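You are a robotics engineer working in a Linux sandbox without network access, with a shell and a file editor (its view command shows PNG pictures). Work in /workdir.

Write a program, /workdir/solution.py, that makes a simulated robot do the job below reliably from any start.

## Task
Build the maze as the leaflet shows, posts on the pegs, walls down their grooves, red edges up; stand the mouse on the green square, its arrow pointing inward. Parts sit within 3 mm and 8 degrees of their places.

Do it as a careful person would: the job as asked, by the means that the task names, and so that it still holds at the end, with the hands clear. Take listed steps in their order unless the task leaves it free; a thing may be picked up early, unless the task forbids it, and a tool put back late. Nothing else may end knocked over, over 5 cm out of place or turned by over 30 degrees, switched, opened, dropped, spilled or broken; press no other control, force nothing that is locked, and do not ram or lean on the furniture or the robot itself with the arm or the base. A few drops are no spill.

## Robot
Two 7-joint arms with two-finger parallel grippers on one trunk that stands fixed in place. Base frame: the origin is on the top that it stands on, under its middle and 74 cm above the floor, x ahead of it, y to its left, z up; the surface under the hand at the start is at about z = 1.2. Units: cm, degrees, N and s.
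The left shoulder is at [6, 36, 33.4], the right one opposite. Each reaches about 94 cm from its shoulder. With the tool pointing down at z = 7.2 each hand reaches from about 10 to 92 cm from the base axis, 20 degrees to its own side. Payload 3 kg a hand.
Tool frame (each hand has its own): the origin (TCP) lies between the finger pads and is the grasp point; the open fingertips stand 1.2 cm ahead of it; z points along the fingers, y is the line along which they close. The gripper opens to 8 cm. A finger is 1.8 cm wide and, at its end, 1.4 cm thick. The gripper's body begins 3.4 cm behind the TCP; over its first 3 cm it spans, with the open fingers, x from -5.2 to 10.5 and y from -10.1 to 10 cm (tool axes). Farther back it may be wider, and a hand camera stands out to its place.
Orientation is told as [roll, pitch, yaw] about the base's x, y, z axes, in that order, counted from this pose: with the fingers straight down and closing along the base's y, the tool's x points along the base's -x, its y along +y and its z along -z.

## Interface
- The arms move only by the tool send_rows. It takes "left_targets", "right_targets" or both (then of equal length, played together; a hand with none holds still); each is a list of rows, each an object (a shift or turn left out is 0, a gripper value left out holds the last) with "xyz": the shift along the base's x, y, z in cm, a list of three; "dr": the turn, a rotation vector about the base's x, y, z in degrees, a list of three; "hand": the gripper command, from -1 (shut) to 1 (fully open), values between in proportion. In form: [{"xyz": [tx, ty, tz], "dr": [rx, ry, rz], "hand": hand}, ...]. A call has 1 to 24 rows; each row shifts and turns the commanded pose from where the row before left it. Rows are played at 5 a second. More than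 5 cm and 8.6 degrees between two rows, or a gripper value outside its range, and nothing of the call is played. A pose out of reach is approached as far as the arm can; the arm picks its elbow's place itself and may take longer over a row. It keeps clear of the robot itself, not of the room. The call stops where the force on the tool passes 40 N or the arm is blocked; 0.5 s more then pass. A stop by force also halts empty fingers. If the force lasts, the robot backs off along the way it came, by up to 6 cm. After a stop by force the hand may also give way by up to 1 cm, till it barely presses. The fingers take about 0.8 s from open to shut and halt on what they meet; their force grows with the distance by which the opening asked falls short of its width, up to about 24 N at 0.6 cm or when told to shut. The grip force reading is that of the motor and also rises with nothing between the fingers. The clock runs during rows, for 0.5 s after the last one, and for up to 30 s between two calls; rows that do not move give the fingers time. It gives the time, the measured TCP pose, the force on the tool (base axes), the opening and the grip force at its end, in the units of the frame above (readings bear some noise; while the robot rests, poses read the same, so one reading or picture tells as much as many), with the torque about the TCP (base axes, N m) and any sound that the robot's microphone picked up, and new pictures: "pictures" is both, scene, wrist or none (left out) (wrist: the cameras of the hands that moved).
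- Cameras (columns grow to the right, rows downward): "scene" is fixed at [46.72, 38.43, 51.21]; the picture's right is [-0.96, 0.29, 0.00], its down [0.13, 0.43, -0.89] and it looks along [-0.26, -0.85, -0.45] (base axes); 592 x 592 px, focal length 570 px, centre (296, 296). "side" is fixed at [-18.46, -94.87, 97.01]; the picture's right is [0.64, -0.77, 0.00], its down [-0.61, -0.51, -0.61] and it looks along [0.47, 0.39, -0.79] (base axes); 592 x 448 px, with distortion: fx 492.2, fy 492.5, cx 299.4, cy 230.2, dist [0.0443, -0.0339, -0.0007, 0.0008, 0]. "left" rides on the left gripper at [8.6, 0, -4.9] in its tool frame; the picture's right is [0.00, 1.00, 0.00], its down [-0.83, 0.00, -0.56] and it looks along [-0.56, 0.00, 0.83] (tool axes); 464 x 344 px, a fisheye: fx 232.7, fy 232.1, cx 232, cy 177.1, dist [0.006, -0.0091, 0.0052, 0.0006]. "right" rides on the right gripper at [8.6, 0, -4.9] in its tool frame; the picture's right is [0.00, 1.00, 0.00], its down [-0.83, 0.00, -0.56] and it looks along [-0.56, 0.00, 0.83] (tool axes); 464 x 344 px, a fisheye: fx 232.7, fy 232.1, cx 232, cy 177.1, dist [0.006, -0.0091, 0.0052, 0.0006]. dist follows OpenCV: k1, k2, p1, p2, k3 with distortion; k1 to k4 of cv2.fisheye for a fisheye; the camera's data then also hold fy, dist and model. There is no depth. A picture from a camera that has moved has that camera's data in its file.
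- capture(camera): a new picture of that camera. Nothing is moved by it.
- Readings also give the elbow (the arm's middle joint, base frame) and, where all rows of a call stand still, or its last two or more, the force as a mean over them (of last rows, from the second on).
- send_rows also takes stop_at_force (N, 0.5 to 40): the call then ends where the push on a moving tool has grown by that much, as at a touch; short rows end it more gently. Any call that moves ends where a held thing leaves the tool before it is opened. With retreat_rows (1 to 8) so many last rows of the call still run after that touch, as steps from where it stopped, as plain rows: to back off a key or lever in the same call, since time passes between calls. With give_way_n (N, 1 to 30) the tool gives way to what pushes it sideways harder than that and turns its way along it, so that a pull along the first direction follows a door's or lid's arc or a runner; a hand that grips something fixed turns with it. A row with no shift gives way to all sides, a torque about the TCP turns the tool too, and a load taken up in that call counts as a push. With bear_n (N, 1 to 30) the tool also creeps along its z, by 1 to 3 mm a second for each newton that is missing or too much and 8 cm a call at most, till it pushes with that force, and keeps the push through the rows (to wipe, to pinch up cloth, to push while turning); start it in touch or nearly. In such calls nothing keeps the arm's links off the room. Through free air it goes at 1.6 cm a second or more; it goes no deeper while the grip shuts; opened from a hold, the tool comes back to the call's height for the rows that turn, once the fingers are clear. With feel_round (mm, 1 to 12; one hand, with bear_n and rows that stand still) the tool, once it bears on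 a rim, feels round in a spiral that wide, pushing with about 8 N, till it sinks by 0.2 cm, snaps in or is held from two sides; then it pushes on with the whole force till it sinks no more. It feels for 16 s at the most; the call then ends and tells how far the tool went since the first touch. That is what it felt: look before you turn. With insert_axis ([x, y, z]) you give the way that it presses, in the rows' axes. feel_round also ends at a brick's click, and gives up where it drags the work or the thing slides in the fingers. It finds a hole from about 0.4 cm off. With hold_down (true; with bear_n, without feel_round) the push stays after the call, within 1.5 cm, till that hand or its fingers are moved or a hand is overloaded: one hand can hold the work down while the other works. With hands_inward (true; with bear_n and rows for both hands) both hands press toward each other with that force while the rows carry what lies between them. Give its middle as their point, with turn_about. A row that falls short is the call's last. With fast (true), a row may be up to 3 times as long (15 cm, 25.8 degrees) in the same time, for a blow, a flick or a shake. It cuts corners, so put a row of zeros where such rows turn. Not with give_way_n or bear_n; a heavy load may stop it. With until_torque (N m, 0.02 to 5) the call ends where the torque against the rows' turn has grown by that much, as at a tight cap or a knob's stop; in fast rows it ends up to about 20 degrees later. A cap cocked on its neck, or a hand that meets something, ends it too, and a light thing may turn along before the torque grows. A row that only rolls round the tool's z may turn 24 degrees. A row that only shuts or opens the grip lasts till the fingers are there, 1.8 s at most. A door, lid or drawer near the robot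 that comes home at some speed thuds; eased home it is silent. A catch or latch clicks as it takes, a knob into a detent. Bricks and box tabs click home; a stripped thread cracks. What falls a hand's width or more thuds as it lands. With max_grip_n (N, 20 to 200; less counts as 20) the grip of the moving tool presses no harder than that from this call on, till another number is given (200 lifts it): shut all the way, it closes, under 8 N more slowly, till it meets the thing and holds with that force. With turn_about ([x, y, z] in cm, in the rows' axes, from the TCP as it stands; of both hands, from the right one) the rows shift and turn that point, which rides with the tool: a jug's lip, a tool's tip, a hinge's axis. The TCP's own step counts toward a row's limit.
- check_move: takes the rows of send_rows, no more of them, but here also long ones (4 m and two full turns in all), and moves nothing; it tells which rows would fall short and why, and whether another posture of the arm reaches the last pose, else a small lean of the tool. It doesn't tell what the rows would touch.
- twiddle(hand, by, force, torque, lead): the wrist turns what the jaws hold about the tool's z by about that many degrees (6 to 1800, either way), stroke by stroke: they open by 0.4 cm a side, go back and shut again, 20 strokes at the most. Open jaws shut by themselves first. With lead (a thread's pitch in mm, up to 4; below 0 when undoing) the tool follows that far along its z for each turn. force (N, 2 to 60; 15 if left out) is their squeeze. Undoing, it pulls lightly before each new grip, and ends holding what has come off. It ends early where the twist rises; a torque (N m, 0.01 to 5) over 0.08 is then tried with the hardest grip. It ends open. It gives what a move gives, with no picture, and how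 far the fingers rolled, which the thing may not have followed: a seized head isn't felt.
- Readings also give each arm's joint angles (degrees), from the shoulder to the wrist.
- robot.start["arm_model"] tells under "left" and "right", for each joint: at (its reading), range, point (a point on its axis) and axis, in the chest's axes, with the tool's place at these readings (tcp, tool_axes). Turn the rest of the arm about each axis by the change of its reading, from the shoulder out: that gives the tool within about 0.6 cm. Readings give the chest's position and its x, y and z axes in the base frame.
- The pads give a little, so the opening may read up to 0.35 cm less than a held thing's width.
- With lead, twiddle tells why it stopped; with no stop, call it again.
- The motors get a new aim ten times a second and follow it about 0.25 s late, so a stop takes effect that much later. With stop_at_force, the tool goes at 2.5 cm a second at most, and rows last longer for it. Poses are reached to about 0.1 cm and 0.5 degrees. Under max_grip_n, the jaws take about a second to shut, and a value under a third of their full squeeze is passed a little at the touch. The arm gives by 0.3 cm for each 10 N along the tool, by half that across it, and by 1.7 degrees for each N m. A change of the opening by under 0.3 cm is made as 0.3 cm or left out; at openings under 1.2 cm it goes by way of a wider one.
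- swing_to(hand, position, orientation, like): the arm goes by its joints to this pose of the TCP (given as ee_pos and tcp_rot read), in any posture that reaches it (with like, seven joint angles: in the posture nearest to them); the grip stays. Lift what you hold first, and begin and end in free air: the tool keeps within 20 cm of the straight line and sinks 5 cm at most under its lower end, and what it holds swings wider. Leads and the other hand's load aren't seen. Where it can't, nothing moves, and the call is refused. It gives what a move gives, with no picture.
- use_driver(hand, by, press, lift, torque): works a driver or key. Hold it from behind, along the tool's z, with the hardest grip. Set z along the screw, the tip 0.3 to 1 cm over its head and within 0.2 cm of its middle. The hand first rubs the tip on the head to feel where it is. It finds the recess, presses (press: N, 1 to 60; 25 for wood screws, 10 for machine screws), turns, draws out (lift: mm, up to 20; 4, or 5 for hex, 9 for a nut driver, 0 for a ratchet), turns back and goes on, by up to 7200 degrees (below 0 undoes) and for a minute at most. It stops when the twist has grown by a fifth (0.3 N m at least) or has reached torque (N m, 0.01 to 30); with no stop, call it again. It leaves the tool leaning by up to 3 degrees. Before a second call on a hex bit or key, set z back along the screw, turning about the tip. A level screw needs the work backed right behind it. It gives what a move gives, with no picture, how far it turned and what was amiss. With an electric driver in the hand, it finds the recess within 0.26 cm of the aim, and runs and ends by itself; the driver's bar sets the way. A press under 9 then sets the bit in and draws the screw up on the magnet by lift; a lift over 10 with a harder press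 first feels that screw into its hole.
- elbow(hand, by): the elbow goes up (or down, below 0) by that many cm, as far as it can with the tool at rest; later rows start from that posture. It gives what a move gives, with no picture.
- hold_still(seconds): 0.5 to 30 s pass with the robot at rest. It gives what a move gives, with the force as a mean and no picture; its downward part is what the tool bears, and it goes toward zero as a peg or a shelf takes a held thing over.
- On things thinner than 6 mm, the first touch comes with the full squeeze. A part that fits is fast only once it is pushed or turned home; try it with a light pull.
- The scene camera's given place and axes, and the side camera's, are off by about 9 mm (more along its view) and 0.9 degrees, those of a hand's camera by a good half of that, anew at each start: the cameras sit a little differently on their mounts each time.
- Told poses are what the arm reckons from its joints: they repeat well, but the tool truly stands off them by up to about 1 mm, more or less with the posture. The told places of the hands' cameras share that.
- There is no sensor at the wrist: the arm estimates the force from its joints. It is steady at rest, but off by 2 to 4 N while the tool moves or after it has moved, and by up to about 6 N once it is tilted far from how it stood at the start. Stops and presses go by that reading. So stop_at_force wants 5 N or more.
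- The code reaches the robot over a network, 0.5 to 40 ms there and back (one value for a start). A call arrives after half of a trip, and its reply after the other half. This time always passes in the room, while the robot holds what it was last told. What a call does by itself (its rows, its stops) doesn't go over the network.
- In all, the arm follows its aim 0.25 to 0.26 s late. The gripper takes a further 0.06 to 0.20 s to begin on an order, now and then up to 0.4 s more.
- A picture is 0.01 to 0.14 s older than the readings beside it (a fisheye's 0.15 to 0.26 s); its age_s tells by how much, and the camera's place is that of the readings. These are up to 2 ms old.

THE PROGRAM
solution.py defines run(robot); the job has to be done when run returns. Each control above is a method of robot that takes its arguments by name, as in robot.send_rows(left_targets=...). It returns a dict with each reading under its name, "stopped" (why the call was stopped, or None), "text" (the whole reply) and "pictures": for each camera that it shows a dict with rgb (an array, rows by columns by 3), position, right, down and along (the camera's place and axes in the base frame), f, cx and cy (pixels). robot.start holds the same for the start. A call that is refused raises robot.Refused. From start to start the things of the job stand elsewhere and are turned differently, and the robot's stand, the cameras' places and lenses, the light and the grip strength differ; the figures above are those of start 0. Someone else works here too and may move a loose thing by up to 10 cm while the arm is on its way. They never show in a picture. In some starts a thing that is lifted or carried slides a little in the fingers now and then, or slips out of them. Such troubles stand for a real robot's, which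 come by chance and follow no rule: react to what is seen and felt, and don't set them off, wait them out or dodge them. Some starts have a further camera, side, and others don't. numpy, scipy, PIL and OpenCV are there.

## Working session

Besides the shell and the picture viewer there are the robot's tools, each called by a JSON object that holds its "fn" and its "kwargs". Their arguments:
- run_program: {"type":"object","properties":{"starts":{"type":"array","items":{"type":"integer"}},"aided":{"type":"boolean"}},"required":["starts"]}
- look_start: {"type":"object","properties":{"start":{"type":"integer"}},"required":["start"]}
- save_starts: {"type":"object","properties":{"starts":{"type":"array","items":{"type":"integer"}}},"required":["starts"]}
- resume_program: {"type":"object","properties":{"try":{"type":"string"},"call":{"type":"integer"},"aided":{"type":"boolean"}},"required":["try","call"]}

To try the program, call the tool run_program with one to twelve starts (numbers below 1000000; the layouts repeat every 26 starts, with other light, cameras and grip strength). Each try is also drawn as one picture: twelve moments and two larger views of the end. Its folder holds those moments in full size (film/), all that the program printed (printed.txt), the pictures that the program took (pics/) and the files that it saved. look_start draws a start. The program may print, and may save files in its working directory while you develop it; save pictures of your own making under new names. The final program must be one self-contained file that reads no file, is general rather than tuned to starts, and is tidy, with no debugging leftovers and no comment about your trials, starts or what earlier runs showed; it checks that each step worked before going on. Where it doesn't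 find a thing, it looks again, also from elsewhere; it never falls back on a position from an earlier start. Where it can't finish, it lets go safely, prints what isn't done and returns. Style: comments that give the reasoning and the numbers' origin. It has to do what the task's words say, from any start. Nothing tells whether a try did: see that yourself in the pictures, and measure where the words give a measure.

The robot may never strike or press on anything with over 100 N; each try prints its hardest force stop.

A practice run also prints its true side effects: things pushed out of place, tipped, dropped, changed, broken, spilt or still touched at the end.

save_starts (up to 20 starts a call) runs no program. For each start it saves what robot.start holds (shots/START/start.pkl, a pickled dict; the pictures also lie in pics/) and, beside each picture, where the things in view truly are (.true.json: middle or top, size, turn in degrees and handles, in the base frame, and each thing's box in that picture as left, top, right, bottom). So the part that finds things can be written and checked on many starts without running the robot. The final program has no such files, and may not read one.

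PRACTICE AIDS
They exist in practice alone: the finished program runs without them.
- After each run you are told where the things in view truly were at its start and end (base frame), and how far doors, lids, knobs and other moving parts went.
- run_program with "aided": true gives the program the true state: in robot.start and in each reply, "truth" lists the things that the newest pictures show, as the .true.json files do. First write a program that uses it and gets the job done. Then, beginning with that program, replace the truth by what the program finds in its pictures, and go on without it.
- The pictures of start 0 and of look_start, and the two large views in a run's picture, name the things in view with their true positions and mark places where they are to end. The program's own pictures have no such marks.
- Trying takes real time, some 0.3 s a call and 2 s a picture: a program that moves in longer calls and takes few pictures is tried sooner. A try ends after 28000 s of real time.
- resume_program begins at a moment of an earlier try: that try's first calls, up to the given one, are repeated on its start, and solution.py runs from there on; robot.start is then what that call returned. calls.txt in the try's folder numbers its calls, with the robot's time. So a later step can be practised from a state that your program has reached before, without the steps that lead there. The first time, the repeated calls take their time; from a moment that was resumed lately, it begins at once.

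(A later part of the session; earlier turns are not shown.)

{"fn": "run_program", "kwargs": {"starts": [1062,1063,1064,1065,1066,1067,1068,1069,1070,1071,1072,1073]}}

```text
start 1062: the program ran to its end; ended at 747 s after 523 calls; force stops 0; side effects: none; picture: runs/045_start1062/film.png
truly, at the start (base frame, cm): maze post middle [24.1, -64.6, 1.8], turned -99.0 degrees; maze post middle [33.1, 2.5, 1.8], turned 23.0 degrees; maze post middle [39.3, -55.5, 1.8], turned -107.0 degrees; maze post middle [29.1, 4.8, 1.8], turned -45.0 degrees; maze post middle [45.4, -61.3, 1.8], turned -154.0 degrees; maze post middle [58.7, -3.9, 1.8], turned -30.0 degrees; maze wall middle [16.7, -1.5, 1.8], turned -89.0 degrees; maze wall middle [2.9, -51.8, 1.8], turned -165.0 degrees; maze wall middle [21.7, 13.6, 1.8], turned 138.0 degrees; maze wall middle [48.0, -71.6, 1.8], turned 4.0 degrees; maze wall middle [34.6, 11.0, 1.8], turned 81.0 degrees; maze wall middle [17.3, -51.5, 1.8], turned 76.0 degrees; maze wall middle [37.8, -4.1, 1.8], turned -83.0 degrees; maze wall middle [57.1, -64.8, 1.8], turned 126.0 degrees; maze wall middle [23.1, -1.5, 1.8], turned 7.0 degrees; robot mouse middle [34.2, -63.3, 1.1], turned 147.0 degrees
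truly, at the end (base frame, cm): maze post middle [41.2, -28.6, 3.0], turned -88.0 degrees; maze post middle [31.6, -38.2, 3.0], turned 0.0 degrees; maze post middle [41.2, -38.2, 3.0], turned 180.0 degrees; maze post middle [31.6, -28.6, 3.0], turned -90.0 degrees; maze post middle [31.6, -19.0, 3.0], turned -90.0 degrees; maze post middle [41.2, -19.0, 3.0], turned -90.0 degrees; maze wall middle [22.1, -43.0, 3.0], turned 90.0 degrees; maze wall middle [22.0, -23.8, 3.0], turned 90.0 degrees; maze wall middle [26.8, -19.0, 3.0], turned 180.0 degrees; maze wall middle [41.2, -33.4, 3.0], turned -90.0 degrees; maze wall middle [46.1, -38.2, 3.0], turned 0.0 degrees; maze wall middle [22.1, -33.4, 3.0], turned -90.0 degrees; maze wall middle [31.7, -43.0, 3.0], turned 90.0 degrees; maze wall middle [36.4, -28.6, 3.0], turned 180.0 degrees; maze wall middle [36.5, -19.0, 3.0], turned 0.0 degrees; robot mouse middle [26.8, -14.2, 2.3], turned -90.0 degrees

start 1063: the program ran to its end; ended at 834 s after 574 calls; force stops 0; side effects: none; picture: runs/045_start1063/film.png
truly, at the start (base frame, cm): maze post middle [10.3, -4.7, 1.8], turned -125.0 degrees; maze post middle [31.8, 43.3, 1.8], turned 18.0 degrees; maze post middle [27.0, -29.3, 1.8], turned -157.0 degrees; maze post middle [53.4, 42.0, 1.8], turned 166.0 degrees; maze post middle [27.2, -24.5, 1.8], turned 49.0 degrees; maze post middle [58.1, 35.1, 1.8], turned 71.0 degrees; maze wall middle [25.9, 26.2, 1.8], turned -1.0 degrees; maze wall middle [27.3, -39.7, 1.8], turned -178.0 degrees; maze wall middle [11.5, 3.4, 1.8], turned -120.0 degrees; maze wall middle [58.0, -34.4, 1.8], turned -125.0 degrees; maze wall middle [41.9, 33.2, 1.8], turned 148.0 degrees; maze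 wall middle [42.3, -35.2, 1.8], turned -63.0 degrees; maze wall middle [8.4, 21.0, 1.8], turned 33.0 degrees; maze wall middle [49.9, -26.7, 1.8], turned 4.0 degrees; maze wall middle [29.1, 37.2, 1.8], turned -135.0 degrees; robot mouse middle [11.4, -18.6, 1.1], turned -60.0 degrees
truly, at the end (base frame, cm): maze post middle [41.2, -8.2, 3.0], turned 175.0 degrees; maze post middle [41.2, 1.4, 3.0], turned 90.0 degrees; maze post middle [41.2, 11.0, 3.0], turned -90.0 degrees; maze post middle [31.6, -8.2, 3.0], turned -89.0 degrees; maze post middle [31.6, 1.4, 3.0], turned -91.0 degrees; maze post middle [31.6, 11.0, 3.0], turned 89.0 degrees; maze wall middle [31.7, -12.9, 3.0], turned -90.0 degrees; maze wall middle [36.4, 11.0, 3.0], turned -180.0 degrees; maze wall middle [22.0, 6.2, 3.0], turned -90.0 degrees; maze wall middle [26.9, 11.0, 3.0], turned 180.0 degrees; maze wall middle [41.3, -3.3, 3.0], turned 90.0 degrees; maze wall middle [46.1, -8.3, 3.0], turned 0.0 degrees; maze wall middle [22.0, -3.4, 3.0], turned -90.0 degrees; maze wall middle [36.4, 1.3, 3.0], turned 0.0 degrees; maze wall middle [22.0, -13.1, 3.0], turned 90.0 degrees; robot mouse middle [26.8, 15.8, 2.3], turned -90.0 degrees

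start 1064: the program ran to its end; ended at 685 s after 513 calls; force stops 0; side effects: none; picture: runs/045_start1064/film.png
truly, at the start (base frame, cm): maze post middle [38.2, -70.0, 1.8], turned -13.0 degrees; maze post middle [17.2, -11.2, 1.8], turned -74.0 degrees; maze post middle [34.0, -73.8, 1.8], turned 35.0 degrees; maze post middle [14.4, -15.5, 1.8], turned -85.0 degrees; maze post middle [29.2, -64.6, 1.8], turned -119.0 degrees; maze post middle [60.8, -4.7, 1.8], turned -49.0 degrees; maze wall middle [65.2, -11.7, 1.8], turned -19.0 degrees; maze wall middle [25.2, -70.7, 1.8], turned 46.0 degrees; maze wall middle [10.9, -19.7, 1.8], turned -83.0 degrees; maze wall middle [11.0, -61.0, 1.8], turned 56.0 degrees; maze wall middle [34.0, 6.0, 1.8], turned -103.0 degrees; maze wall middle [23.3, -61.3, 1.8], turned -177.0 degrees; maze wall middle [43.6, -8.8, 1.8], turned -8.0 degrees; maze wall middle [50.0, -70.6, 1.8], turned -75.0 degrees; maze wall middle [33.3, -10.8, 1.8], turned 66.0 degrees; robot mouse middle [52.4, -83.7, 1.1], turned -109.0 degrees
truly, at the end (base frame, cm): maze post middle [31.6, -48.2, 3.0], turned 0.0 degrees; maze post middle [41.2, -29.0, 3.0], turned 180.0 degrees; maze post middle [31.6, -29.0, 3.0], turned 90.0 degrees; maze post middle [41.2, -48.2, 3.0], turned -180.0 degrees; maze post middle [41.2, -38.6, 3.0], turned 89.0 degrees; maze post middle [31.6, -38.6, 3.0], turned -180.0 degrees; maze wall middle [22.0, -53.0, 3.0], turned 90.0 degrees; maze wall middle [31.6, -53.0, 3.0], turned 90.0 degrees; maze wall middle [22.1, -43.3, 3.0], turned 90.0 degrees; maze wall middle [36.5, -29.0, 3.0], turned 179.0 degrees; maze wall middle [41.2, -43.4, 3.0], turned 90.0 degrees;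 maze wall middle [22.0, -33.8, 3.0], turned 90.0 degrees; maze wall middle [46.1, -48.2, 3.0], turned 180.0 degrees; maze wall middle [36.5, -38.6, 3.0], turned 0.0 degrees; maze wall middle [26.9, -29.0, 3.0], turned 0.0 degrees; robot mouse middle [26.6, -24.2, 2.3], turned -91.0 degrees

start 1065: the program ran to its end; ended at 714 s after 516 calls; force stops 0; side effects: none; picture: runs/045_start1065/film.png
truly, at the start (base frame, cm): maze post middle [35.3, -43.4, 1.8], turned -152.0 degrees; maze post middle [21.4, 6.4, 1.8], turned 20.0 degrees; maze post middle [26.9, -46.4, 1.8], turned 114.0 degrees; maze post middle [17.6, 20.4, 1.8], turned 102.0 degrees; maze post middle [25.4, -58.0, 1.8], turned 175.0 degrees; maze post middle [31.1, 25.2, 1.8], turned 137.0 degrees; maze wall middle [38.3, 14.1, 1.8], turned 10.0 degrees; maze wall middle [42.0, -44.9, 1.8], turned 91.0 degrees; maze wall middle [29.1, 15.7, 1.8], turned 89.0 degrees; maze wall middle [49.9, -48.9, 1.8], turned 5.0 degrees; maze wall middle [38.2, 24.5, 1.8], turned 58.0 degrees; maze wall middle [20.2, -42.9, 1.8], turned -160.0 degrees; maze wall middle [53.9, 13.3, 1.8], turned -107.0 degrees; maze wall middle [18.3, -25.9, 1.8], turned 115.0 degrees; maze wall middle [7.3, 13.2, 1.8], turned -124.0 degrees; robot mouse middle [34.4, -55.2, 1.1], turned 0.0 degrees
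truly, at the end (base frame, cm): maze post middle [31.6, -9.0, 3.0], turned -176.0 degrees; maze post middle [41.2, -28.2, 3.0], turned 0.0 degrees; maze post middle [41.2, -9.0, 3.0], turned 176.0 degrees; maze post middle [31.6, -18.6, 3.0], turned -180.0 degrees; maze post middle [41.2, -18.6, 3.0], turned 180.0 degrees; maze post middle [31.6, -28.2, 3.0], turned -180.0 degrees; maze wall middle [46.1, -28.2, 3.0], turned 180.0 degrees; maze wall middle [36.4, -8.9, 3.0], turned -180.0 degrees; maze wall middle [31.6, -32.9, 3.0], turned 90.0 degrees; maze wall middle [26.8, -9.0, 3.0], turned 0.0 degrees; maze wall middle [41.2, -23.4, 3.0], turned 90.0 degrees; maze wall middle [22.0, -13.8, 3.0], turned -90.0 degrees; maze wall middle [36.4, -18.6, 3.0], turned 180.0 degrees; maze wall middle [22.0, -32.9, 3.0], turned 90.0 degrees; maze wall middle [22.0, -23.4, 3.0], turned -90.0 degrees; robot mouse middle [26.8, -4.2, 2.3], turned -90.0 degrees

start 1066: the program ran to its end; ended at 687 s after 477 calls; force stops 0; side effects: none; picture: runs/045_start1066/film.png
truly, at the start (base frame, cm): maze post middle [51.6, -80.0, 1.8], turned -19.0 degrees; maze post middle [30.4, -25.6, 1.8], turned -57.0 degrees; maze post middle [20.8, -73.6, 1.8], turned 103.0 degrees; maze post middle [54.2, -19.0, 1.8], turned 35.0 degrees; maze post middle [46.2, -94.4, 1.8], turned 18.0 degrees; maze post middle [50.4, -22.0, 1.8], turned 39.0 degrees; maze wall middle [6.1, -19.0, 1.8], turned 135.0 degrees; maze wall middle [48.0, -73.2, 1.8], turned 56.0 degrees; maze wall middle [17.7, -8.3, 1.8], turned -4.0 degrees; maze wall middle [13.3, -65.3, 1.8], turned 90.0 degrees; maze wall middle [17.5, -24.5, 1.8], turned 141.0 degrees; maze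 wall middle [18.5, -88.2, 1.8], turned -63.0 degrees; maze wall middle [30.4, -7.7, 1.8], turned -13.0 degrees; maze wall middle [31.6, -79.3, 1.8], turned -105.0 degrees; maze wall middle [34.7, -14.9, 1.8], turned 140.0 degrees; robot mouse middle [7.3, -73.3, 1.1], turned -149.0 degrees
truly, at the end (base frame, cm): maze post middle [31.6, -48.6, 3.0], turned 90.0 degrees; maze post middle [41.2, -58.2, 3.0], turned 87.0 degrees; maze post middle [41.2, -48.6, 3.0], turned -86.0 degrees; maze post middle [31.6, -58.2, 3.0], turned -180.0 degrees; maze post middle [31.6, -39.0, 3.0], turned 0.0 degrees; maze post middle [41.2, -39.0, 3.0], turned -90.0 degrees; maze wall middle [22.0, -53.4, 3.0], turned -90.0 degrees; maze wall middle [36.4, -48.6, 3.0], turned 0.0 degrees; maze wall middle [22.1, -43.9, 3.0], turned -90.0 degrees; maze wall middle [31.7, -63.1, 3.0], turned 90.0 degrees; maze wall middle [22.0, -63.0, 3.0], turned -90.0 degrees; maze wall middle [41.2, -53.4, 3.0], turned -90.0 degrees; maze wall middle [26.9, -39.1, 3.0], turned 0.0 degrees; maze wall middle [46.1, -58.2, 3.0], turned -180.0 degrees; maze wall middle [36.5, -39.0, 3.0], turned 180.0 degrees; robot mouse middle [26.8, -34.3, 2.3], turned -91.0 degrees

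start 1067: the program ran to its end; ended at 613 s after 468 calls; force stops 0; side effects: none; picture: runs/045_start1067/film.png
truly, at the start (base frame, cm): maze post middle [44.6, -68.7, 1.8], turned 136.0 degrees; maze post middle [27.7, 9.9, 1.8], turned 32.0 degrees; maze post middle [62.3, -66.6, 1.8], turned 107.0 degrees; maze post middle [31.4, 5.4, 1.8], turned 47.0 degrees; maze post middle [19.5, -80.8, 1.8], turned -136.0 degrees; maze post middle [26.7, -13.8, 1.8], turned -78.0 degrees; maze wall middle [35.0, -14.5, 1.8], turned -41.0 degrees; maze wall middle [11.0, -57.7, 1.8], turned -72.0 degrees; maze wall middle [47.1, -11.3, 1.8], turned 12.0 degrees; maze wall middle [29.9, -74.5, 1.8], turned 122.0 degrees; maze wall middle [51.4, -5.0, 1.8], turned -11.0 degrees; maze wall middle [14.3, -80.9, 1.8], turned 78.0 degrees; maze wall middle [26.0, -7.1, 1.8], turned 63.0 degrees; maze wall middle [40.4, -73.6, 1.8], turned 86.0 degrees; maze wall middle [40.6, 1.4, 1.8], turned -150.0 degrees; robot mouse middle [40.2, -87.8, 1.1], turned -97.0 degrees
truly, at the end (base frame, cm): maze post middle [31.6, -38.6, 3.0], turned 179.0 degrees; maze post middle [41.2, -38.6, 3.0], turned 92.0 degrees; maze post middle [41.2, -48.2, 3.0], turned -91.0 degrees; maze post middle [31.6, -29.0, 3.0], turned 2.0 degrees; maze post middle [31.6, -48.2, 3.0], turned -90.0 degrees; maze post middle [41.2, -29.0, 3.0], turned -94.0 degrees; maze wall middle [22.0, -43.4, 3.0], turned 90.0 degrees; maze wall middle [22.0, -53.0, 3.0], turned -90.0 degrees; maze wall middle [31.6, -53.0, 3.0], turned -90.0 degrees; maze wall middle [26.8, -29.0, 3.0], turned -180.0 degrees; maze wall middle [36.4, -38.6, 3.0], turned 0.0 degrees; maze wall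 middle [36.4, -28.9, 3.0], turned -180.0 degrees; maze wall middle [22.0, -33.7, 3.0], turned 90.0 degrees; maze wall middle [46.1, -48.2, 3.0], turned 180.0 degrees; maze wall middle [41.3, -43.3, 3.0], turned -90.0 degrees; robot mouse middle [26.8, -24.2, 2.3], turned -90.0 degrees

start 1068: the program ran to its end; ended at 764 s after 557 calls; force stops 0; side effects: none; picture: runs/045_start1068/film.png
truly, at the start (base frame, cm): maze post middle [40.6, -70.0, 1.8], turned 122.0 degrees; maze post middle [10.6, -3.2, 1.8], turned -163.0 degrees; maze post middle [28.6, -71.4, 1.8], turned 68.0 degrees; maze post middle [10.8, -22.0, 1.8], turned 42.0 degrees; maze post middle [49.4, -59.3, 1.8], turned 151.0 degrees; maze post middle [17.4, -2.2, 1.8], turned 179.0 degrees; maze wall middle [8.7, -8.3, 1.8], turned -11.0 degrees; maze wall middle [17.3, -31.3, 1.8], turned -100.0 degrees; maze wall middle [16.9, 7.6, 1.8], turned 149.0 degrees; maze wall middle [40.1, -56.6, 1.8], turned -124.0 degrees; maze wall middle [45.8, 12.8, 1.8], turned 117.0 degrees; maze wall middle [13.0, -48.0, 1.8], turned -165.0 degrees; maze wall middle [29.6, 3.0, 1.8], turned -90.0 degrees; maze wall middle [27.6, -63.5, 1.8], turned -39.0 degrees; maze wall middle [45.8, -1.2, 1.8], turned -179.0 degrees; robot mouse middle [10.6, -61.8, 1.1], turned -145.0 degrees
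truly, at the end (base frame, cm): maze post middle [31.6, -38.2, 3.0], turned 178.0 degrees; maze post middle [41.2, -19.0, 3.0], turned 180.0 degrees; maze post middle [31.6, -19.0, 3.0], turned 90.0 degrees; maze post middle [41.2, -28.6, 3.0], turned -91.0 degrees; maze post middle [31.6, -28.6, 3.0], turned 90.0 degrees; maze post middle [41.2, -38.2, 3.0], turned 90.0 degrees; maze wall middle [22.0, -43.1, 3.0], turned -90.0 degrees; maze wall middle [22.0, -33.4, 3.0], turned -90.0 degrees; maze wall middle [26.8, -19.0, 3.0], turned -180.0 degrees; maze wall middle [36.4, -18.9, 3.0], turned 0.0 degrees; maze wall middle [36.4, -28.5, 3.0], turned -180.0 degrees; maze wall middle [22.1, -23.8, 3.0], turned -90.0 degrees; maze wall middle [46.1, -38.2, 3.0], turned -180.0 degrees; maze wall middle [31.5, -43.0, 3.0], turned -90.0 degrees; maze wall middle [41.2, -33.5, 3.0], turned -90.0 degrees; robot mouse middle [26.8, -14.2, 2.3], turned -90.0 degrees

start 1069: the program ran to its end; ended at 647 s after 498 calls; force stops 0; side effects: none; picture: runs/045_start1069/film.png
truly, at the start (base frame, cm): maze post middle [41.2, -63.4, 1.8], turned -50.0 degrees; maze post middle [24.4, -12.2, 1.8], turned -148.0 degrees; maze post middle [39.3, -68.0, 1.8], turned 151.0 degrees; maze post middle [15.4, -2.8, 1.8], turned 150.0 degrees; maze post middle [18.8, -60.3, 1.8], turned -123.0 degrees; maze post middle [35.0, 5.9, 1.8], turned -99.0 degrees; maze wall middle [64.6, -8.7, 1.8], turned 9.0 degrees; maze wall middle [39.0, -77.2, 1.8], turned -3.0 degrees; maze wall middle [49.6, 2.2, 1.8], turned 49.0 degrees; maze wall middle [13.1, -73.1, 1.8], turned 48.0 degrees; maze wall middle [57.9, -17.7, 1.8], turned 27.0 degrees;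 maze wall middle [53.0, -72.4, 1.8], turned -102.0 degrees; maze wall middle [17.2, -20.8, 1.8], turned -122.0 degrees; maze wall middle [32.3, -86.3, 1.8], turned 27.0 degrees; maze wall middle [25.3, 0.9, 1.8], turned 28.0 degrees; robot mouse middle [21.3, -66.8, 1.1], turned -81.0 degrees
truly, at the end (base frame, cm): maze post middle [31.6, -48.2, 3.0], turned 0.0 degrees; maze post middle [41.2, -38.6, 3.0], turned 178.0 degrees; maze post middle [31.6, -29.0, 3.0], turned 179.0 degrees; maze post middle [41.2, -29.0, 3.0], turned 180.0 degrees; maze post middle [41.2, -48.2, 3.0], turned -2.0 degrees; maze post middle [31.6, -38.6, 3.0], turned 179.0 degrees; maze wall middle [41.2, -43.4, 3.0], turned -90.0 degrees; maze wall middle [46.0, -48.3, 3.0], turned 0.0 degrees; maze wall middle [36.4, -38.6, 3.0], turned 0.0 degrees; maze wall middle [36.5, -29.0, 3.0], turned 180.0 degrees; maze wall middle [22.0, -53.0, 3.0], turned -90.0 degrees; maze wall middle [26.8, -29.0, 3.0], turned 0.0 degrees; maze wall middle [22.0, -43.4, 3.0], turned 90.0 degrees; maze wall middle [22.0, -33.8, 3.0], turned 90.0 degrees; maze wall middle [31.6, -53.0, 3.0], turned -90.0 degrees; robot mouse middle [26.8, -24.2, 2.3], turned -90.0 degrees

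start 1070: the program ran to its end; ended at 698 s after 636 calls; force stops 0; side effects: none; picture: runs/045_start1070/film.png
truly, at the start (base frame, cm): maze post middle [26.9, -58.7, 1.8], turned -43.0 degrees; maze post middle [24.6, 12.3, 1.8], turned 84.0 degrees; maze post middle [36.4, -62.6, 1.8], turned 163.0 degrees; maze post middle [15.6, 24.4, 1.8], turned 121.0 degrees; maze post middle [29.5, -54.2, 1.8], turned -23.0 degrees; maze post middle [21.1, 23.0, 1.8], turned -140.0 degrees; maze wall middle [16.7, -11.8, 1.8], turned -177.0 degrees; maze wall middle [41.0, -45.6, 1.8], turned -167.0 degrees; maze wall middle [38.2, 9.9, 1.8], turned -151.0 degrees; maze wall middle [43.4, -55.6, 1.8], turned -121.0 degrees; maze wall middle [34.5, 22.1, 1.8], turned -142.0 degrees; maze wall middle [26.6, -50.5, 1.8], turned -173.0 degrees; maze wall middle [47.1, 18.4, 1.8], turned -87.0 degrees; maze wall middle [48.8, -66.2, 1.8], turned -170.0 degrees; maze wall middle [14.7, 1.8, 1.8], turned -85.0 degrees; robot mouse middle [57.9, -44.4, 1.1], turned 101.0 degrees
truly, at the end (base frame, cm): maze post middle [31.6, -9.0, 3.0], turned -5.0 degrees; maze post middle [31.6, -28.2, 3.0], turned 0.0 degrees; maze post middle [41.2, -28.2, 3.0], turned 90.0 degrees; maze post middle [41.2, -9.0, 3.0], turned -179.0 degrees; maze post middle [41.2, -18.6, 3.0], turned 0.0 degrees; maze post middle [31.6, -18.6, 3.0], turned -90.0 degrees; maze wall middle [31.7, -33.0, 3.0], turned -90.0 degrees; maze wall middle [36.4, -9.1, 3.0], turned -180.0 degrees; maze wall middle [46.0, -28.2, 3.0], turned -180.0 degrees; maze wall middle [26.8, -9.0, 3.0], turned 0.0 degrees; maze wall middle [41.2, -23.4, 3.0], turned -90.0 degrees;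 maze wall middle [22.0, -32.9, 3.0], turned -90.0 degrees; maze wall middle [36.5, -18.6, 3.0], turned 180.0 degrees; maze wall middle [22.0, -23.4, 3.0], turned -90.0 degrees; maze wall middle [22.0, -13.8, 3.0], turned 90.0 degrees; robot mouse middle [26.8, -4.2, 2.3], turned -90.0 degrees

start 1071: the program ran to its end; ended at 720 s after 544 calls; force stops 0; side effects: none; picture: runs/045_start1071/film.png
truly, at the start (base frame, cm): maze post middle [41.8, -52.3, 1.8], turned 157.0 degrees; maze post middle [53.5, -5.0, 1.8], turned 71.0 degrees; maze post middle [5.7, -59.5, 1.8], turned 101.0 degrees; maze post middle [28.3, -3.8, 1.8], turned -62.0 degrees; maze post middle [24.7, -75.7, 1.8], turned 76.0 degrees; maze post middle [38.2, -0.7, 1.8], turned -132.0 degrees; maze wall middle [20.2, -3.0, 1.8], turned 175.0 degrees; maze wall middle [26.4, -56.2, 1.8], turned 177.0 degrees; maze wall middle [59.4, 7.0, 1.8], turned 12.0 degrees; maze wall middle [12.1, -23.7, 1.8], turned 137.0 degrees; maze wall middle [30.6, 3.7, 1.8], turned -52.0 degrees; maze wall middle [41.1, -73.5, 1.8], turned 9.0 degrees; maze wall middle [43.5, 2.9, 1.8], turned -94.0 degrees; maze wall middle [17.8, -46.8, 1.8], turned -125.0 degrees; maze wall middle [29.8, 12.6, 1.8], turned -134.0 degrees; robot mouse middle [39.0, -62.1, 1.1], turned 129.0 degrees
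truly, at the end (base frame, cm): maze post middle [41.2, -38.2, 3.0], turned -180.0 degrees; maze post middle [41.2, -28.6, 3.0], turned -90.0 degrees; maze post middle [41.2, -19.0, 3.0], turned -180.0 degrees; maze post middle [31.6, -28.6, 3.0], turned -179.0 degrees; maze post middle [31.6, -19.0, 3.0], turned -180.0 degrees; maze post middle [31.6, -38.2, 3.0], turned -180.0 degrees; maze wall middle [36.4, -19.0, 3.0], turned 0.0 degrees; maze wall middle [22.0, -43.0, 3.0], turned 90.0 degrees; maze wall middle [36.4, -28.6, 3.0], turned 0.0 degrees; maze wall middle [22.0, -23.8, 3.0], turned 90.0 degrees; maze wall middle [26.9, -19.0, 3.0], turned -180.0 degrees; maze wall middle [31.6, -43.0, 3.0], turned -90.0 degrees; maze wall middle [41.2, -33.5, 3.0], turned 90.0 degrees; maze wall middle [22.0, -33.4, 3.0], turned 90.0 degrees; maze wall middle [46.0, -38.2, 3.0], turned 0.0 degrees; robot mouse middle [26.8, -14.2, 2.3], turned -90.0 degrees

start 1072: the program ran to its end; ended at 759 s after 533 calls; force stops 0; side effects: none; picture: runs/045_start1072/film.png
truly, at the start (base frame, cm): maze post middle [38.5, -30.8, 1.8], turned -105.0 degrees; maze post middle [13.5, 10.3, 1.8], turned -35.0 degrees; maze post middle [31.7, -47.6, 1.8], turned 44.0 degrees; maze post middle [16.0, -0.4, 1.8], turned -158.0 degrees; maze post middle [13.5, -20.3, 1.8], turned 107.0 degrees; maze post middle [9.6, 24.1, 1.8], turned -96.0 degrees; maze wall middle [25.8, 33.2, 1.8], turned -106.0 degrees; maze wall middle [52.8, -35.4, 1.8], turned 23.0 degrees; maze wall middle [7.3, 15.3, 1.8], turned -169.0 degrees; maze wall middle [25.1, -26.5, 1.8], turned -100.0 degrees; maze wall middle [42.6, 38.8, 1.8], turned 23.0 degrees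; maze wall middle [9.6, -12.0, 1.8], turned 126.0 degrees; maze wall middle [55.9, 31.5, 1.8], turned -142.0 degrees; maze wall middle [25.1, -35.9, 1.8], turned -40.0 degrees; maze wall middle [33.1, 32.0, 1.8], turned 153.0 degrees; robot mouse middle [45.0, -24.8, 1.1], turned -82.0 degrees
truly, at the end (base frame, cm): maze post middle [31.6, -8.2, 3.0], turned -90.0 degrees; maze post middle [31.6, 11.0, 3.0], turned 90.0 degrees; maze post middle [41.2, 11.0, 3.0], turned 86.0 degrees; maze post middle [31.6, 1.4, 3.0], turned -180.0 degrees; maze post middle [41.2, -8.2, 3.0], turned 0.0 degrees; maze post middle [41.2, 1.4, 3.0], turned -92.0 degrees; maze wall middle [22.0, 6.2, 3.0], turned 90.0 degrees; maze wall middle [26.8, 11.0, 3.0], turned 0.0 degrees; maze wall middle [31.7, -13.0, 3.0], turned -90.0 degrees; maze wall middle [41.2, -3.5, 3.0], turned 90.0 degrees; maze wall middle [36.4, 1.4, 3.0], turned 0.0 degrees; maze wall middle [46.1, -8.2, 3.0], turned 0.0 degrees; maze wall middle [22.1, -3.4, 3.0], turned 90.0 degrees; maze wall middle [22.0, -13.0, 3.0], turned -90.0 degrees; maze wall middle [36.4, 11.1, 3.0], turned -180.0 degrees; robot mouse middle [26.8, 15.8, 2.3], turned -90.0 degrees

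start 1073: the program ran to its end; ended at 697 s after 505 calls; force stops 0; side effects: none; picture: runs/045_start1073/film.png
truly, at the start (base frame, cm): maze post middle [15.4, -74.5, 1.8], turned 95.0 degrees; maze post middle [9.5, -19.2, 1.8], turned 163.0 degrees; maze post middle [15.9, -50.4, 1.8], turned -67.0 degrees; maze post middle [11.7, -6.3, 1.8], turned 96.0 degrees; maze post middle [53.1, -64.6, 1.8], turned 69.0 degrees; maze post middle [56.3, 6.4, 1.8], turned 13.0 degrees; maze wall middle [31.4, 1.7, 1.8], turned -2.0 degrees; maze wall middle [16.1, -67.8, 1.8], turned -70.0 degrees; maze wall middle [14.6, 15.8, 1.8], turned 136.0 degrees; maze wall middle [22.0, -62.2, 1.8], turned -77.0 degrees; maze wall middle [51.4, 0.7, 1.8], turned -98.0 degrees; maze wall middle [40.2, -74.3, 1.8], turned 61.0 degrees; maze wall middle [44.2, 7.6, 1.8], turned 69.0 degrees; maze wall middle [32.7, -53.0, 1.8], turned -28.0 degrees; maze wall middle [39.8, -2.1, 1.8], turned -13.0 degrees; robot mouse middle [53.3, -57.5, 1.1], turned -120.0 degrees
truly, at the end (base frame, cm): maze post middle [31.6, -19.0, 3.0], turned -179.0 degrees; maze post middle [41.2, -28.6, 3.0], turned 91.0 degrees; maze post middle [41.2, -19.0, 3.0], turned -4.0 degrees; maze post middle [41.2, -38.2, 3.0], turned 90.0 degrees; maze post middle [31.6, -28.6, 3.0], turned 90.0 degrees; maze post middle [31.6, -38.2, 3.0], turned 0.0 degrees; maze wall middle [31.6, -43.0, 3.0], turned -90.0 degrees; maze wall middle [22.0, -33.4, 3.0], turned 90.0 degrees; maze wall middle [36.4, -18.9, 3.0], turned -180.0 degrees; maze wall middle [22.0, -23.8, 3.0], turned 90.0 degrees; maze wall middle [41.3, -33.4, 3.0], turned 90.0 degrees; maze wall middle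 [46.1, -38.2, 3.0], turned -180.0 degrees; maze wall middle [36.4, -28.6, 3.0], turned 0.0 degrees; maze wall middle [22.0, -43.0, 3.0], turned -90.0 degrees; maze wall middle [26.8, -19.0, 3.0], turned 0.0 degrees; robot mouse middle [26.8, -14.2, 2.3], turned -90.0 degrees
```

```bash
cd /workdir && cp solution.py dev/final_045.py && ls runs/045_start1070 && for d in runs/045_*; do echo "== $d"; cut -c1-170 $d/printed.txt | head -24; done
```

```text
calls.txt
film
film.png
pics
printed.txt
solution.py
== runs/045_start1062
== runs/045_start1063
== runs/045_start1064
== runs/045_start1065
== runs/045_start1066
== runs/045_start1067
== runs/045_start1068
== runs/045_start1069
== runs/045_start1070
== runs/045_start1071
== runs/045_start1072
== runs/045_start1073
```

View /workdir/runs/045_start1070/film.png

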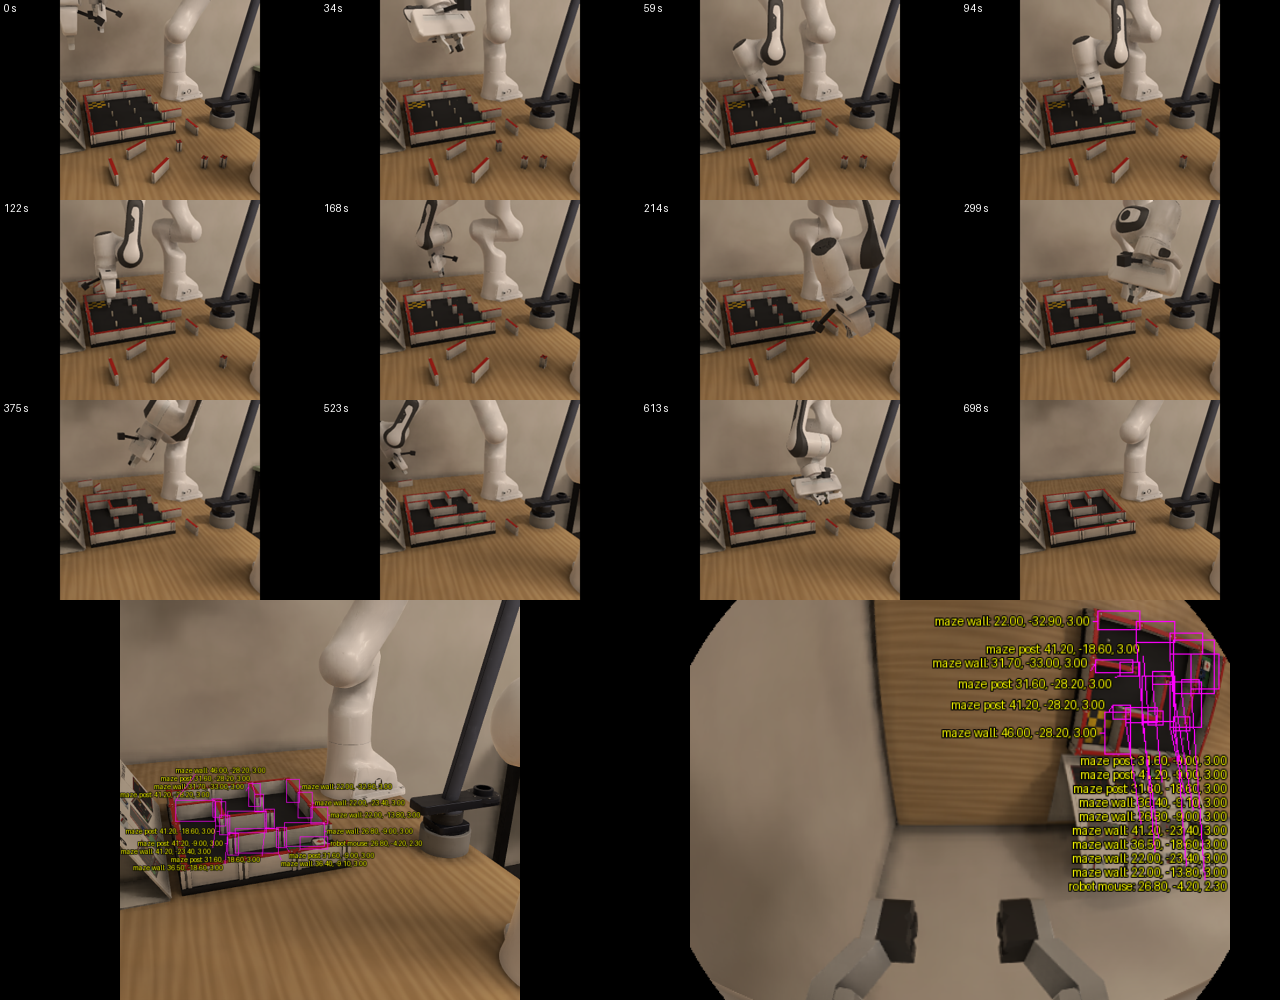

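```bash
cd /workdir && head -5 runs/045_start1070/calls.txt | cut -c1-400; cat dev/pt.py; for d in runs/045_*; do echo "$d: $(wc -l < $d/calls.txt) $(grep -ci 'left the\|leaves\|slipp\|thud' $d/calls.txt)"; done; cut -d' ' -f1-12 runs/045_start1070/calls.txt | sed 's/[-0-9.]\+/N/g' | sort | uniq -c | sort -rn | head -20 | cut -c1-200
```

```text
1 1.1 s hold_still
2 1.1 s capture
3 2.1 s hold_still
4 2.1 s capture
5 3.0 s send_rows
# pt.py rundir t0 t1 : pictures with their times, and the calls between
import glob,sys,os
d,t0,t1=sys.argv[1],float(sys.argv[2]),float(sys.argv[3])
pics=sorted(map(os.path.basename,glob.glob(d+'/pics/*.png')),key=lambda f:int(f.split('_')[0]))
calls=[l.split() for l in open(d+'/calls.txt')]
n=sum(c[3]=='capture' for c in calls); pics=iter(pics[-n:])
out=[];last=0
for c in calls:
    t=float(c[1]); p=next(pics) if c[3]=='capture' else None
    if t0<t<t1:
        if p: out.append(f'[{p[:-4]}@{t:.0f}]')
        elif c[3]!='hold_still': out.append({'send_rows':'r','swing_to':'S','check_move':'c'}[c[3]]+f'{t-last:.1f}')
    last=t
print(' '.join(out))
runs/045_start1062: 523 0
runs/045_start1063: 574 0
runs/045_start1064: 512 0
runs/045_start1065: 515 0
runs/045_start1066: 474 0
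runs/045_start1067: 467 0
runs/045_start1068: 557 0
runs/045_start1069: 498 0
runs/045_start1070: 571 0
runs/045_start1071: 543 0
runs/045_start1072: 532 0
runs/045_start1073: 501 0
    254 N N s send_rows
    111 N N s swing_to
     83 N N s hold_still
     83 N N s capture
     40 N N s check_move
```

```bash
cd /workdir && cat src/90_work.py
```

```text
# ---------------------------------------------------------------------------
# Taking parts up and putting them in
# ---------------------------------------------------------------------------

ENTRY = {'post': PEG[1], 'wall': HEIGHT, 'mouse': 0.0}  # how high a part's foot is where it meets its peg or grooves
PROBES = [(0, 0), (0, 0), (0, 0.1), (0, -0.1), (0.1, 0), (-0.1, 0)]  # a tongue has about this much play in its groove


class Fitter(Planner):

    def __init__(self, robot):
        super().__init__(robot)
        self.heading = None  # (arm, the tool's pose that it is on its way to)

    def head_for(self, way):
        self.heading = way.arm, way.end
        self.go(way.arm, way.postures)

    def lower(self, arm, tool, height, force):
        """Straight down till the tool is this high over a pose, or is stopped by this force."""
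        return arm.move(shift(z=tool[2, 3] + height - arm.tool[2, 3]) @ arm.tool, 0.15, stop_at_force=force)

    def let_go(self, arm, frame):
        """Releases the held part, which is then at frame."""
        held, arm.held = arm.held, None
        part = Loose(held.kind, frame)
        self.room.loose.append(part)
        arm.jaws(arm.opening + SLACK)
        arm.rise(arm.tool[2, 3] + HOVER - 1)
        return part

    # -- taking up --

    def find_again(self, arm, part):
        """A close look at a part and what is round it; someone may have moved it."""
        view = arm.look()
        self.observe(arm, view)
        if part in self.room.loose:
            blockers = self.room.blockers(arm) + self.room.things([part])[1:]
            frame, share = (fit_standing(view, part.kind, part.frame, self.room.blockers(arm)) if part.standing else
                            fit_fallen([view], part.kind, part.frame, blockers, 0.1))
            note('again', untwist(inv(part.frame) @ frame).round(2), round(share, 2)) #DEV
            if share > (0.5 if part.standing else 0.3):
                part.frame, part.seen_from = frame, norm(frame[:3, 3] - view.camera[:3, 3])
                return
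            self.lose(part)
        raise Failed(f'a {part.kind} is no longer where it was')

    def fetch(self, move):
        arm, part, grip = move.fetch.arm, move.part, move.grip
        part.escapes += 1
        self.calibrate(arm)
        arm.jaws(grip.opening)
        self.head_for(move.fetch)
        self.find_again(arm, part)
        frame = nearest_alike(part.kind, part.frame, move.fetch.frame)
        tool, halfway, hover = (frame @ pose(place=height * grip.out) @ grip.coming for height in (0, HOVER / 2, HOVER))
        if apart(frame, move.fetch.frame) > 1.5 or angle_between(frame, move.fetch.frame) > 12:
            raise Failed(f'the {part.kind} has been moved')
        cost, _ = self.space(arm).descent([tool, halfway], arm.hand(grip.opening), 0.05, 0.3)
        if cost == np.inf or not arm.can_reach(tool):
            raise Failed(f'the {part.kind} cannot be taken as planned')
        try:
            # The fingertips may just touch the floor beside a flat part.
            if not arm.move(halfway) or not arm.move(tool, 0.5, stop_at_force=8) and arm.tool[2, 3] > tool[2, 3] + 0.25:
                raise Failed(f'the fingers met something on their way down to a {part.kind}')
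            arm.jaws(0)
            # Pads that come askew mostly turn a post to suit them, but they may also catch it by its corners.
            caught = part.kind == 'post' and grip.skewed and grip.width + 0.2 < arm.opening < grip.opening - 0.8
            if abs(arm.opening - grip.width) > 0.4 and not caught:
                arm.jaws(grip.opening)
                raise Failed(f'the fingers did not close on the {part.kind}')
            self.room.loose.remove(part)
            arm.held = Held(grip, grip.width, grip.coming) if caught else Held(grip, arm.opening, grip.holding)
        finally:
            arm.move(hover, 1.5)
        arm.rise(FLOOR + HEIGHT + 1.5 + tool[2, 3] - apply(frame, CLOUD[part.kind])[:, 2].min())

    def sight_held(self, arm, view):
        """Reads from a picture how a part sits in an arm's fingers by now; tells whether it shows."""
        held = arm.held
        frame, share, slid = fit_held(view, held, arm.tool)
        if share > 0.35:
            held.frame = frame
            if slid:
                held.expected, held.slid = frame, True
        return share > 0.35

    # -- putting in --

    def aim(self, arm, place, height, short):
        """Brings the held part to this height over a place on the board; returns the tool's pose that seats it.

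        Part and board are measured in one picture, so the errors of arm and camera cancel."""
        for _ in range(3):
            view = arm.look()
            if not self.sight_held(arm, view):
                raise Failed(f'the {arm.held.kind} does not show in the fingers as it should')
            board = self.sight_board(arm, view, near=place)
            tool = (self.room.board if board is None else board) @ place @ inv(arm.held.frame)
            steady = apart(tool, arm.tool) < 0.4 and angle_between(tool, arm.tool) < 2.5
            line = [shift(z=each) @ tool for each in (short, HOVER / 2)]
            if not steady and self.space(arm).descent(line, arm.hand(arm.held.width + SLACK), 0, 0.3)[0] == np.inf:
                self.heading = None
                raise Failed(f'the {arm.held.kind} has slid too far in the fingers')
            arm.move(shift(z=height + 1.2 * (not steady)) @ tool)
            if steady:
                return tool
        raise Failed(f'the {arm.held.kind} does not keep still')

    def went_in(self, arm, seated, height):
        """Whether a picture shows the held part level and less than this high over its seat."""
        self.sight_held(arm, arm.look())
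        off = untwist(inv(seated) @ arm.tool @ arm.held.frame)
        note('engaged?', off.round(2)) #DEV
        return off[2] < height and norm(off[3:]) < 2.5

    def engage(self, arm, tool, short):
        """Lowers the held post on its peg or wall into its grooves, till it is about short of the tool's
        pose that seats it; tells whether it went in. That pose is returned too, as the part may slide."""
        held, entry = arm.held, ENTRY[arm.held.kind]
        seated = tool @ held.frame
        # Feeling round presses with 8 N, which would swivel a wall that is held off its middle.
        if not self.lower(arm, tool, entry - 0.5, 6) and abs(held.grip.base[0, 3]) < 0.5:
            note('blocked', (arm.tool[:3, 3] - tool[:3, 3]).round(3)) #DEV
            arm.play_rows([{}], bear_n=8, feel_round=3, insert_axis=[0, 0, -1])
            note('FEEL', (arm.tool[:3, 3] - tool[:3, 3]).round(3)) #DEV
        if not self.went_in(arm, seated, entry - 0.3):
            return False, tool
        tool = seated @ inv(held.frame)
        if arm.tool[2, 3] > tool[2, 3] + short + 0.4:
            self.lower(arm, tool, short + 0.3, 12)
        # A wall that has caught on a post with one end swivels with hardly any force.
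        if held.kind == 'wall' and (short or held.slid):
            return self.went_in(arm, seated, short + 0.8), seated @ inv(held.frame)
        return arm.tool[2, 3] < tool[2, 3] + 0.8, tool

    def insert(self, way, slot):
        arm, place, kind = way.arm, inv(self.room.board) @ way.frame, slot[0]
        self.head_for(way)
        for attempt, probe in enumerate(PROBES):
            tool = self.aim(arm, place, ENTRY[kind] + 0.5, way.short)
            doubtful = kind == 'wall' and arm.held.slid
            arm.settle(shift(z=ENTRY[kind] + 0.3) @ tool @ arm.held.frame @ shift(*probe) @ inv(arm.held.frame))
            done, tool = (True, tool) if kind == 'mouse' else self.engage(arm, tool, way.short)
            if done:
                if not way.short:
                    self.lower(arm, tool, -0.2, 7)
                note('seated', (arm.tool[:3, 3] - tool[:3, 3]).round(3)) #DEV
                felt = arm.tool[2, 3] < tool[2, 3] + 0.15
                return self.confirm(arm, self.let_go(arm, self.room.board @ place), slot, felt)
            arm.rise(tool[2, 3] + ENTRY[kind] + 2)
            if doubtful:
                # One picture tells the place of a wall that has slid only to about 0.4 cm; it is better taken anew.
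                self.heading = self.heading if attempt else None
                break
        raise Failed(f'the {kind} does not go in')

    def confirm(self, arm, part, slot, felt):
        """Measures how a released part sits in its slot. It counts as built with 0.05 cm (the free-standing
        mouse with 0.1 cm) and 3 degrees to spare on the task's limits; otherwise it stays a loose part.

        Pegs and grooves leave a part free only to sit high, and a wall also to slant. A picture
        from above tells that poorly, so if the hand has felt the part at its seat, this is tried first."""
        view = arm.look()
        place = nearest_alike(part.kind, seat(slot), inv(self.room.board) @ part.frame)
        board = self.sight_board(arm, view, near=place)
        there = (self.room.board if board is None else board) @ place
        free = [(0, (0.4, 0.4, 0.02, 0.1, 0.1, 5))]
        seated = [(0, (0.08, 0.05, 0.02, 0.3, 0.3, 1.5))]
        high = [(height, (0.08, 0.05, 0.4, 1, 3, 1.5)) for height in np.linspace(0, HEIGHT, 7)]
        for guesses in [free] if part.kind == 'mouse' else [seated, high] if felt else [high]:
            frame, share = max((fit([view], TOP_EDGES[part.kind], there @ shift(z=height), spread, (6, 4, 3, 2, 2))
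                                for height, spread in guesses), key=lambda result: result[1])
            off = untwist(inv(there) @ frame)
            note('result', slot, off.round(2), round(share, 2), felt) #DEV
            if share > 0.45 and norm(off[:3]) < (0.2 if part.kind == 'mouse' else 0.25) and norm(off[3:]) < 5:
                self.room.loose.remove(part)
                self.room.built.append(slot)
                return
        if share > 0.45:
            part.frame = self.room.board @ place @ twist(off)
        else:
            self.lose(part)

    def reach_down(self, arm, tool):
        """Brings the fingers to 0.8 cm over a pose."""
        if not arm.move(shift(z=0.8) @ tool, 1.0, stop_at_force=8):
            raise Failed('the fingers met something on their way down')

    def press_home(self, part, slot):
        """Presses on a part where it is highest, which also tells its height; the mouse is only looked at again."""
        part.presses += 1
        reach = 2.5 * (part.kind == 'wall' and abs(part.frame[2, 0]) > 0.02) * np.sign(part.frame[2, 0])
        top = apply(part.frame, (reach, 0, TALL[part.kind]))
        top[2] = max(top[2], FLOOR + HEIGHT)
        way = self.touch(part, [top]).fetch
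        if way and part.kind != 'mouse':
            home = shift(z=FLOOR + HEIGHT - top[2]) @ way.end
            way.arm.jaws(0)
            self.head_for(way)
            self.reach_down(way.arm, way.end)
            self.lower(way.arm, home, -0.3, 15)
            felt = way.arm.tool[2, 3] < home[2, 3] + 0.2
            way.arm.rise(way.end[2, 3] + HOVER - 2)
            return self.confirm(way.arm, part, slot, felt)
        # Seen from its side, a wall does show its height.
        facing = yaw_of(part.frame) + np.array([90, -90, 60, -60, 120, -120])
        options = [(cost + self.handicap(arm), arm, postures) for arm in self.arms
                   for cost, _, postures in self.outlooks(arm, part.middle, 24, facing, (34,))]
        for _, arm, postures in sorted(options, key=lambda option: option[0])[:1]:
            self.calibrate(arm)
            self.go(arm, postures)
            self.confirm(arm, part, slot, False)

    # -- putting right --

    def shove(self, move):
        """Pushes a part along, or drags it under the fingertips; then it has to be found anew."""
        arm, part, planned = move.fetch.arm, move.part, move.part.frame
        self.calibrate(arm)
        arm.jaws(0)
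        self.head_for(move.fetch)
        self.observe(arm, arm.look())
        if part not in self.room.loose or apart(part.frame, planned) > 0.7:
            raise Failed(f'the {part.kind} has been moved')
        tool = part.frame @ inv(planned) @ move.fetch.end
        self.reach_down(arm, tool)
        self.room.mishaps.append(self.heading)  # if it does not follow, another stroke is tried
        self.lose(part)
        self.lower(arm, tool, 0 if move.beside else -0.6, 6)
        if move.beside:
            arm.move(pose(place=move.stroke) @ tool, 0.4, stop_at_force=10)
            arm.move(pose(place=-0.7 * move.stroke / norm(move.stroke)) @ arm.tool)
        else:
            # The force reading may be 4 N off.
            arm.play_rows([{}] * 5 + arm.rows_to(pose(place=move.stroke) @ arm.tool, 0.5),
                          bear_n=8, insert_axis=[0, 0, -1])

    def set_down(self, way):
        arm = way.arm
        self.head_for(way)
        view = arm.look()
        self.sight_held(arm, view)
        self.observe(arm, view)
        if Boxes(self.room.things()).distance(apply(way.frame, CLOUD[arm.held.kind][::5])).min() < 0.5:
            raise Failed('the spot is no longer free')
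        tool = way.frame @ inv(arm.held.frame)
        if arm.move(shift(z=1.5) @ tool, 1.0, stop_at_force=8):
            self.lower(arm, tool, -1.2, 5)
        if arm.blocked:
            raise Failed(f'the {arm.side} arm was blocked on its way down')
        note('set down', (arm.tool[:3, 3] - tool[:3, 3]).round(3)) #DEV
        self.let_go(arm, way.frame)

    def hand_over(self, giver, grip, gives, takes):
        """The other hand takes the giver's part by its top."""
        taker = self.other(giver)
        self.heading = giver, giver.links(gives)[0][0]
        taker.jaws(grip.opening + 1)
        self.go(giver, gives)
        self.travel(taker, takes)
        try:
            for back in (6, 3):
                tool = giver.tool @ giver.held.frame @ shift(z=back) @ grip.holding
                if not taker.can_reach(tool) or not taker.move(tool, 1.5, stop_at_force=8):
                    raise Failed('the hands cannot meet')
                view = taker.look()
                giver.read(taker.reading)
                self.sight_held(giver, view)
            tool = giver.tool @ giver.held.frame @ grip.holding
            if (hands_apart((giver.tool, giver.opening), (tool, taker.opening)) < 0
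                    or not taker.move(tool, 0.5, stop_at_force=8)):
                raise Failed('the hands are in each other\'s way')
            taker.jaws(0)
            if abs(taker.opening - grip.width) > 0.4:
                taker.jaws(grip.opening + 1)
                raise Failed(f'the other hand did not close on the {grip.kind}')
            width, giver.held, taker.held = giver.held.width, None, Held(grip, taker.opening, grip.holding)
            giver.jaws(width + SLACK)
        finally:
            leaving = giver if taker.held else taker
            leaving.move(leaving.tool @ shift(z=-STAND_OFF), 1.5)

    def put_away(self, arm, slot):
        """Gets a held part a step nearer to standing upright on a free spot."""
        held = arm.held
        way = self.staging(arm, np.eye(4), slot) if held.frame[2, 2] < -0.4 else None
        if not way and held.offers < 3:
            held.offers += 1
            self.calibrate(self.other(arm))
            meeting = self.meeting(arm)
            if meeting:
                return self.hand_over(arm, *meeting)
        way = way or self.staging(arm, laid_flat(held.kind, inv(held.grip.base) @ held.grip.holding @ held.frame), slot)
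        if not way:
            raise Failed(f'there is no free spot for the {held.kind}')
        self.set_down(way)


# ---------------------------------------------------------------------------
# The job
# ---------------------------------------------------------------------------

class Builder(Fitter):

    def clear_hands(self):
        """Up into free air, wherever a step has left them."""
        for arm in self.arms:
            arm.rise(ALOFT + 0.5)

    def step(self, slot):
        """Does the next thing that filling a slot calls for."""
        room = self.room
        self.heading = None
        self.clear_hands()
        for arm in self.arms:
            if arm.held:
                note('PUT AWAY', arm.side, arm.held.kind) #DEV
                return self.put_away(arm, slot)
        if self.hints:
            return self.search()
        for part in room.loose:
            if (part.kind == slot[0] and part.frame[2, 2] > 0.95 and part.presses < 2
                    and apart(part.frame, room.board @ seat(slot)) < 0.5):
                return self.press_home(part, slot)
        move = next((move for move in self.moves(slot) if move.part), None)
        if move is None:
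            # Nothing seems possible: look again, and give what went wrong before another chance.
            note('NO PLAN', [(part.kind, part.middle.round(1)) for part in room.loose]) #DEV
            room.mishaps.clear()
            for part in [part for part in room.loose if part.kind == slot[0]]:
                self.lose(part)
            self.hints.append(room.board[:3, 3])
            raise Stuck(f'no {slot[0]} is within reach')
        note('PLAN', slot, move.fetch.arm.side, move.part.kind, move.part.middle.round(1), move.grip.name if move.grip else ('PUSH' if move.beside else 'DRAG', move.stroke.round(1), untwist(move.fetch.end @ DOWN).round(1)), round(move.cost, 2), 'direct short %.1f' % move.bring.short if move.bring else 'relay') #DEV
        if move.grip is None:
            return self.shove(move)
        self.fetch(move)
        if move.bring:
            self.insert(move.bring, slot)

    def fill(self, slot):
        dead_ends = 0
        for _ in range(40):
            try:
                self.step(slot)
            except Slipped as loss:
                note('LOSS', loss, untwist(loss.frame).round(1)) #DEV
                self.hints.append(loss.frame[:3, 3])
                if self.heading and norm(self.heading[1][:3, 3] - loss.frame[:3, 3]) < HOVER:
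                    self.room.mishaps.append(self.heading)  # so near to its place it may have caught on something
            except Stuck:
                dead_ends += 1
                if dead_ends > 2:
                    raise
            except Failed as fault:
                note('FAULT', fault) #DEV
                if self.heading:
                    self.room.mishaps.append(self.heading)
            if slot in self.room.built:
                return
        raise Failed(f'the {slot[0]} would not go in')

    def build(self):
        arm = self.locate_board()
        self.calibrate(arm)
        self.locate_leaflet(arm)
        self.search()
        for step in LEAFLET:
            for slot in self.order(step):
                self.fill(slot)

    def retire(self):
        """Leaves the hands empty and clear."""
        for arm in self.arms:
            with contextlib.suppress(Failed, Slipped):
                if arm.held:
                    arm.move(shift(z=-arm.tool[2, 3]) @ arm.tool, 0.5, stop_at_force=6)
                    self.let_go(arm, arm.tool @ arm.held.frame)
                self.clear_hands()
                self.park(arm)


def run(robot):
    builder = Builder(robot)
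    try:
        builder.build()
    except Exception as fault:  # whatever it was, the hands have to end empty and clear
        import traceback; note(traceback.format_exc()) #DEV
        undone = [slot for step in LEAFLET for slot in step if slot not in builder.room.built]
        print(f'Not finished: {fault}. Still to be put in:',
              ', '.join(f'{kind} at {places}' for kind, *places in undone))
    builder.retire()
```

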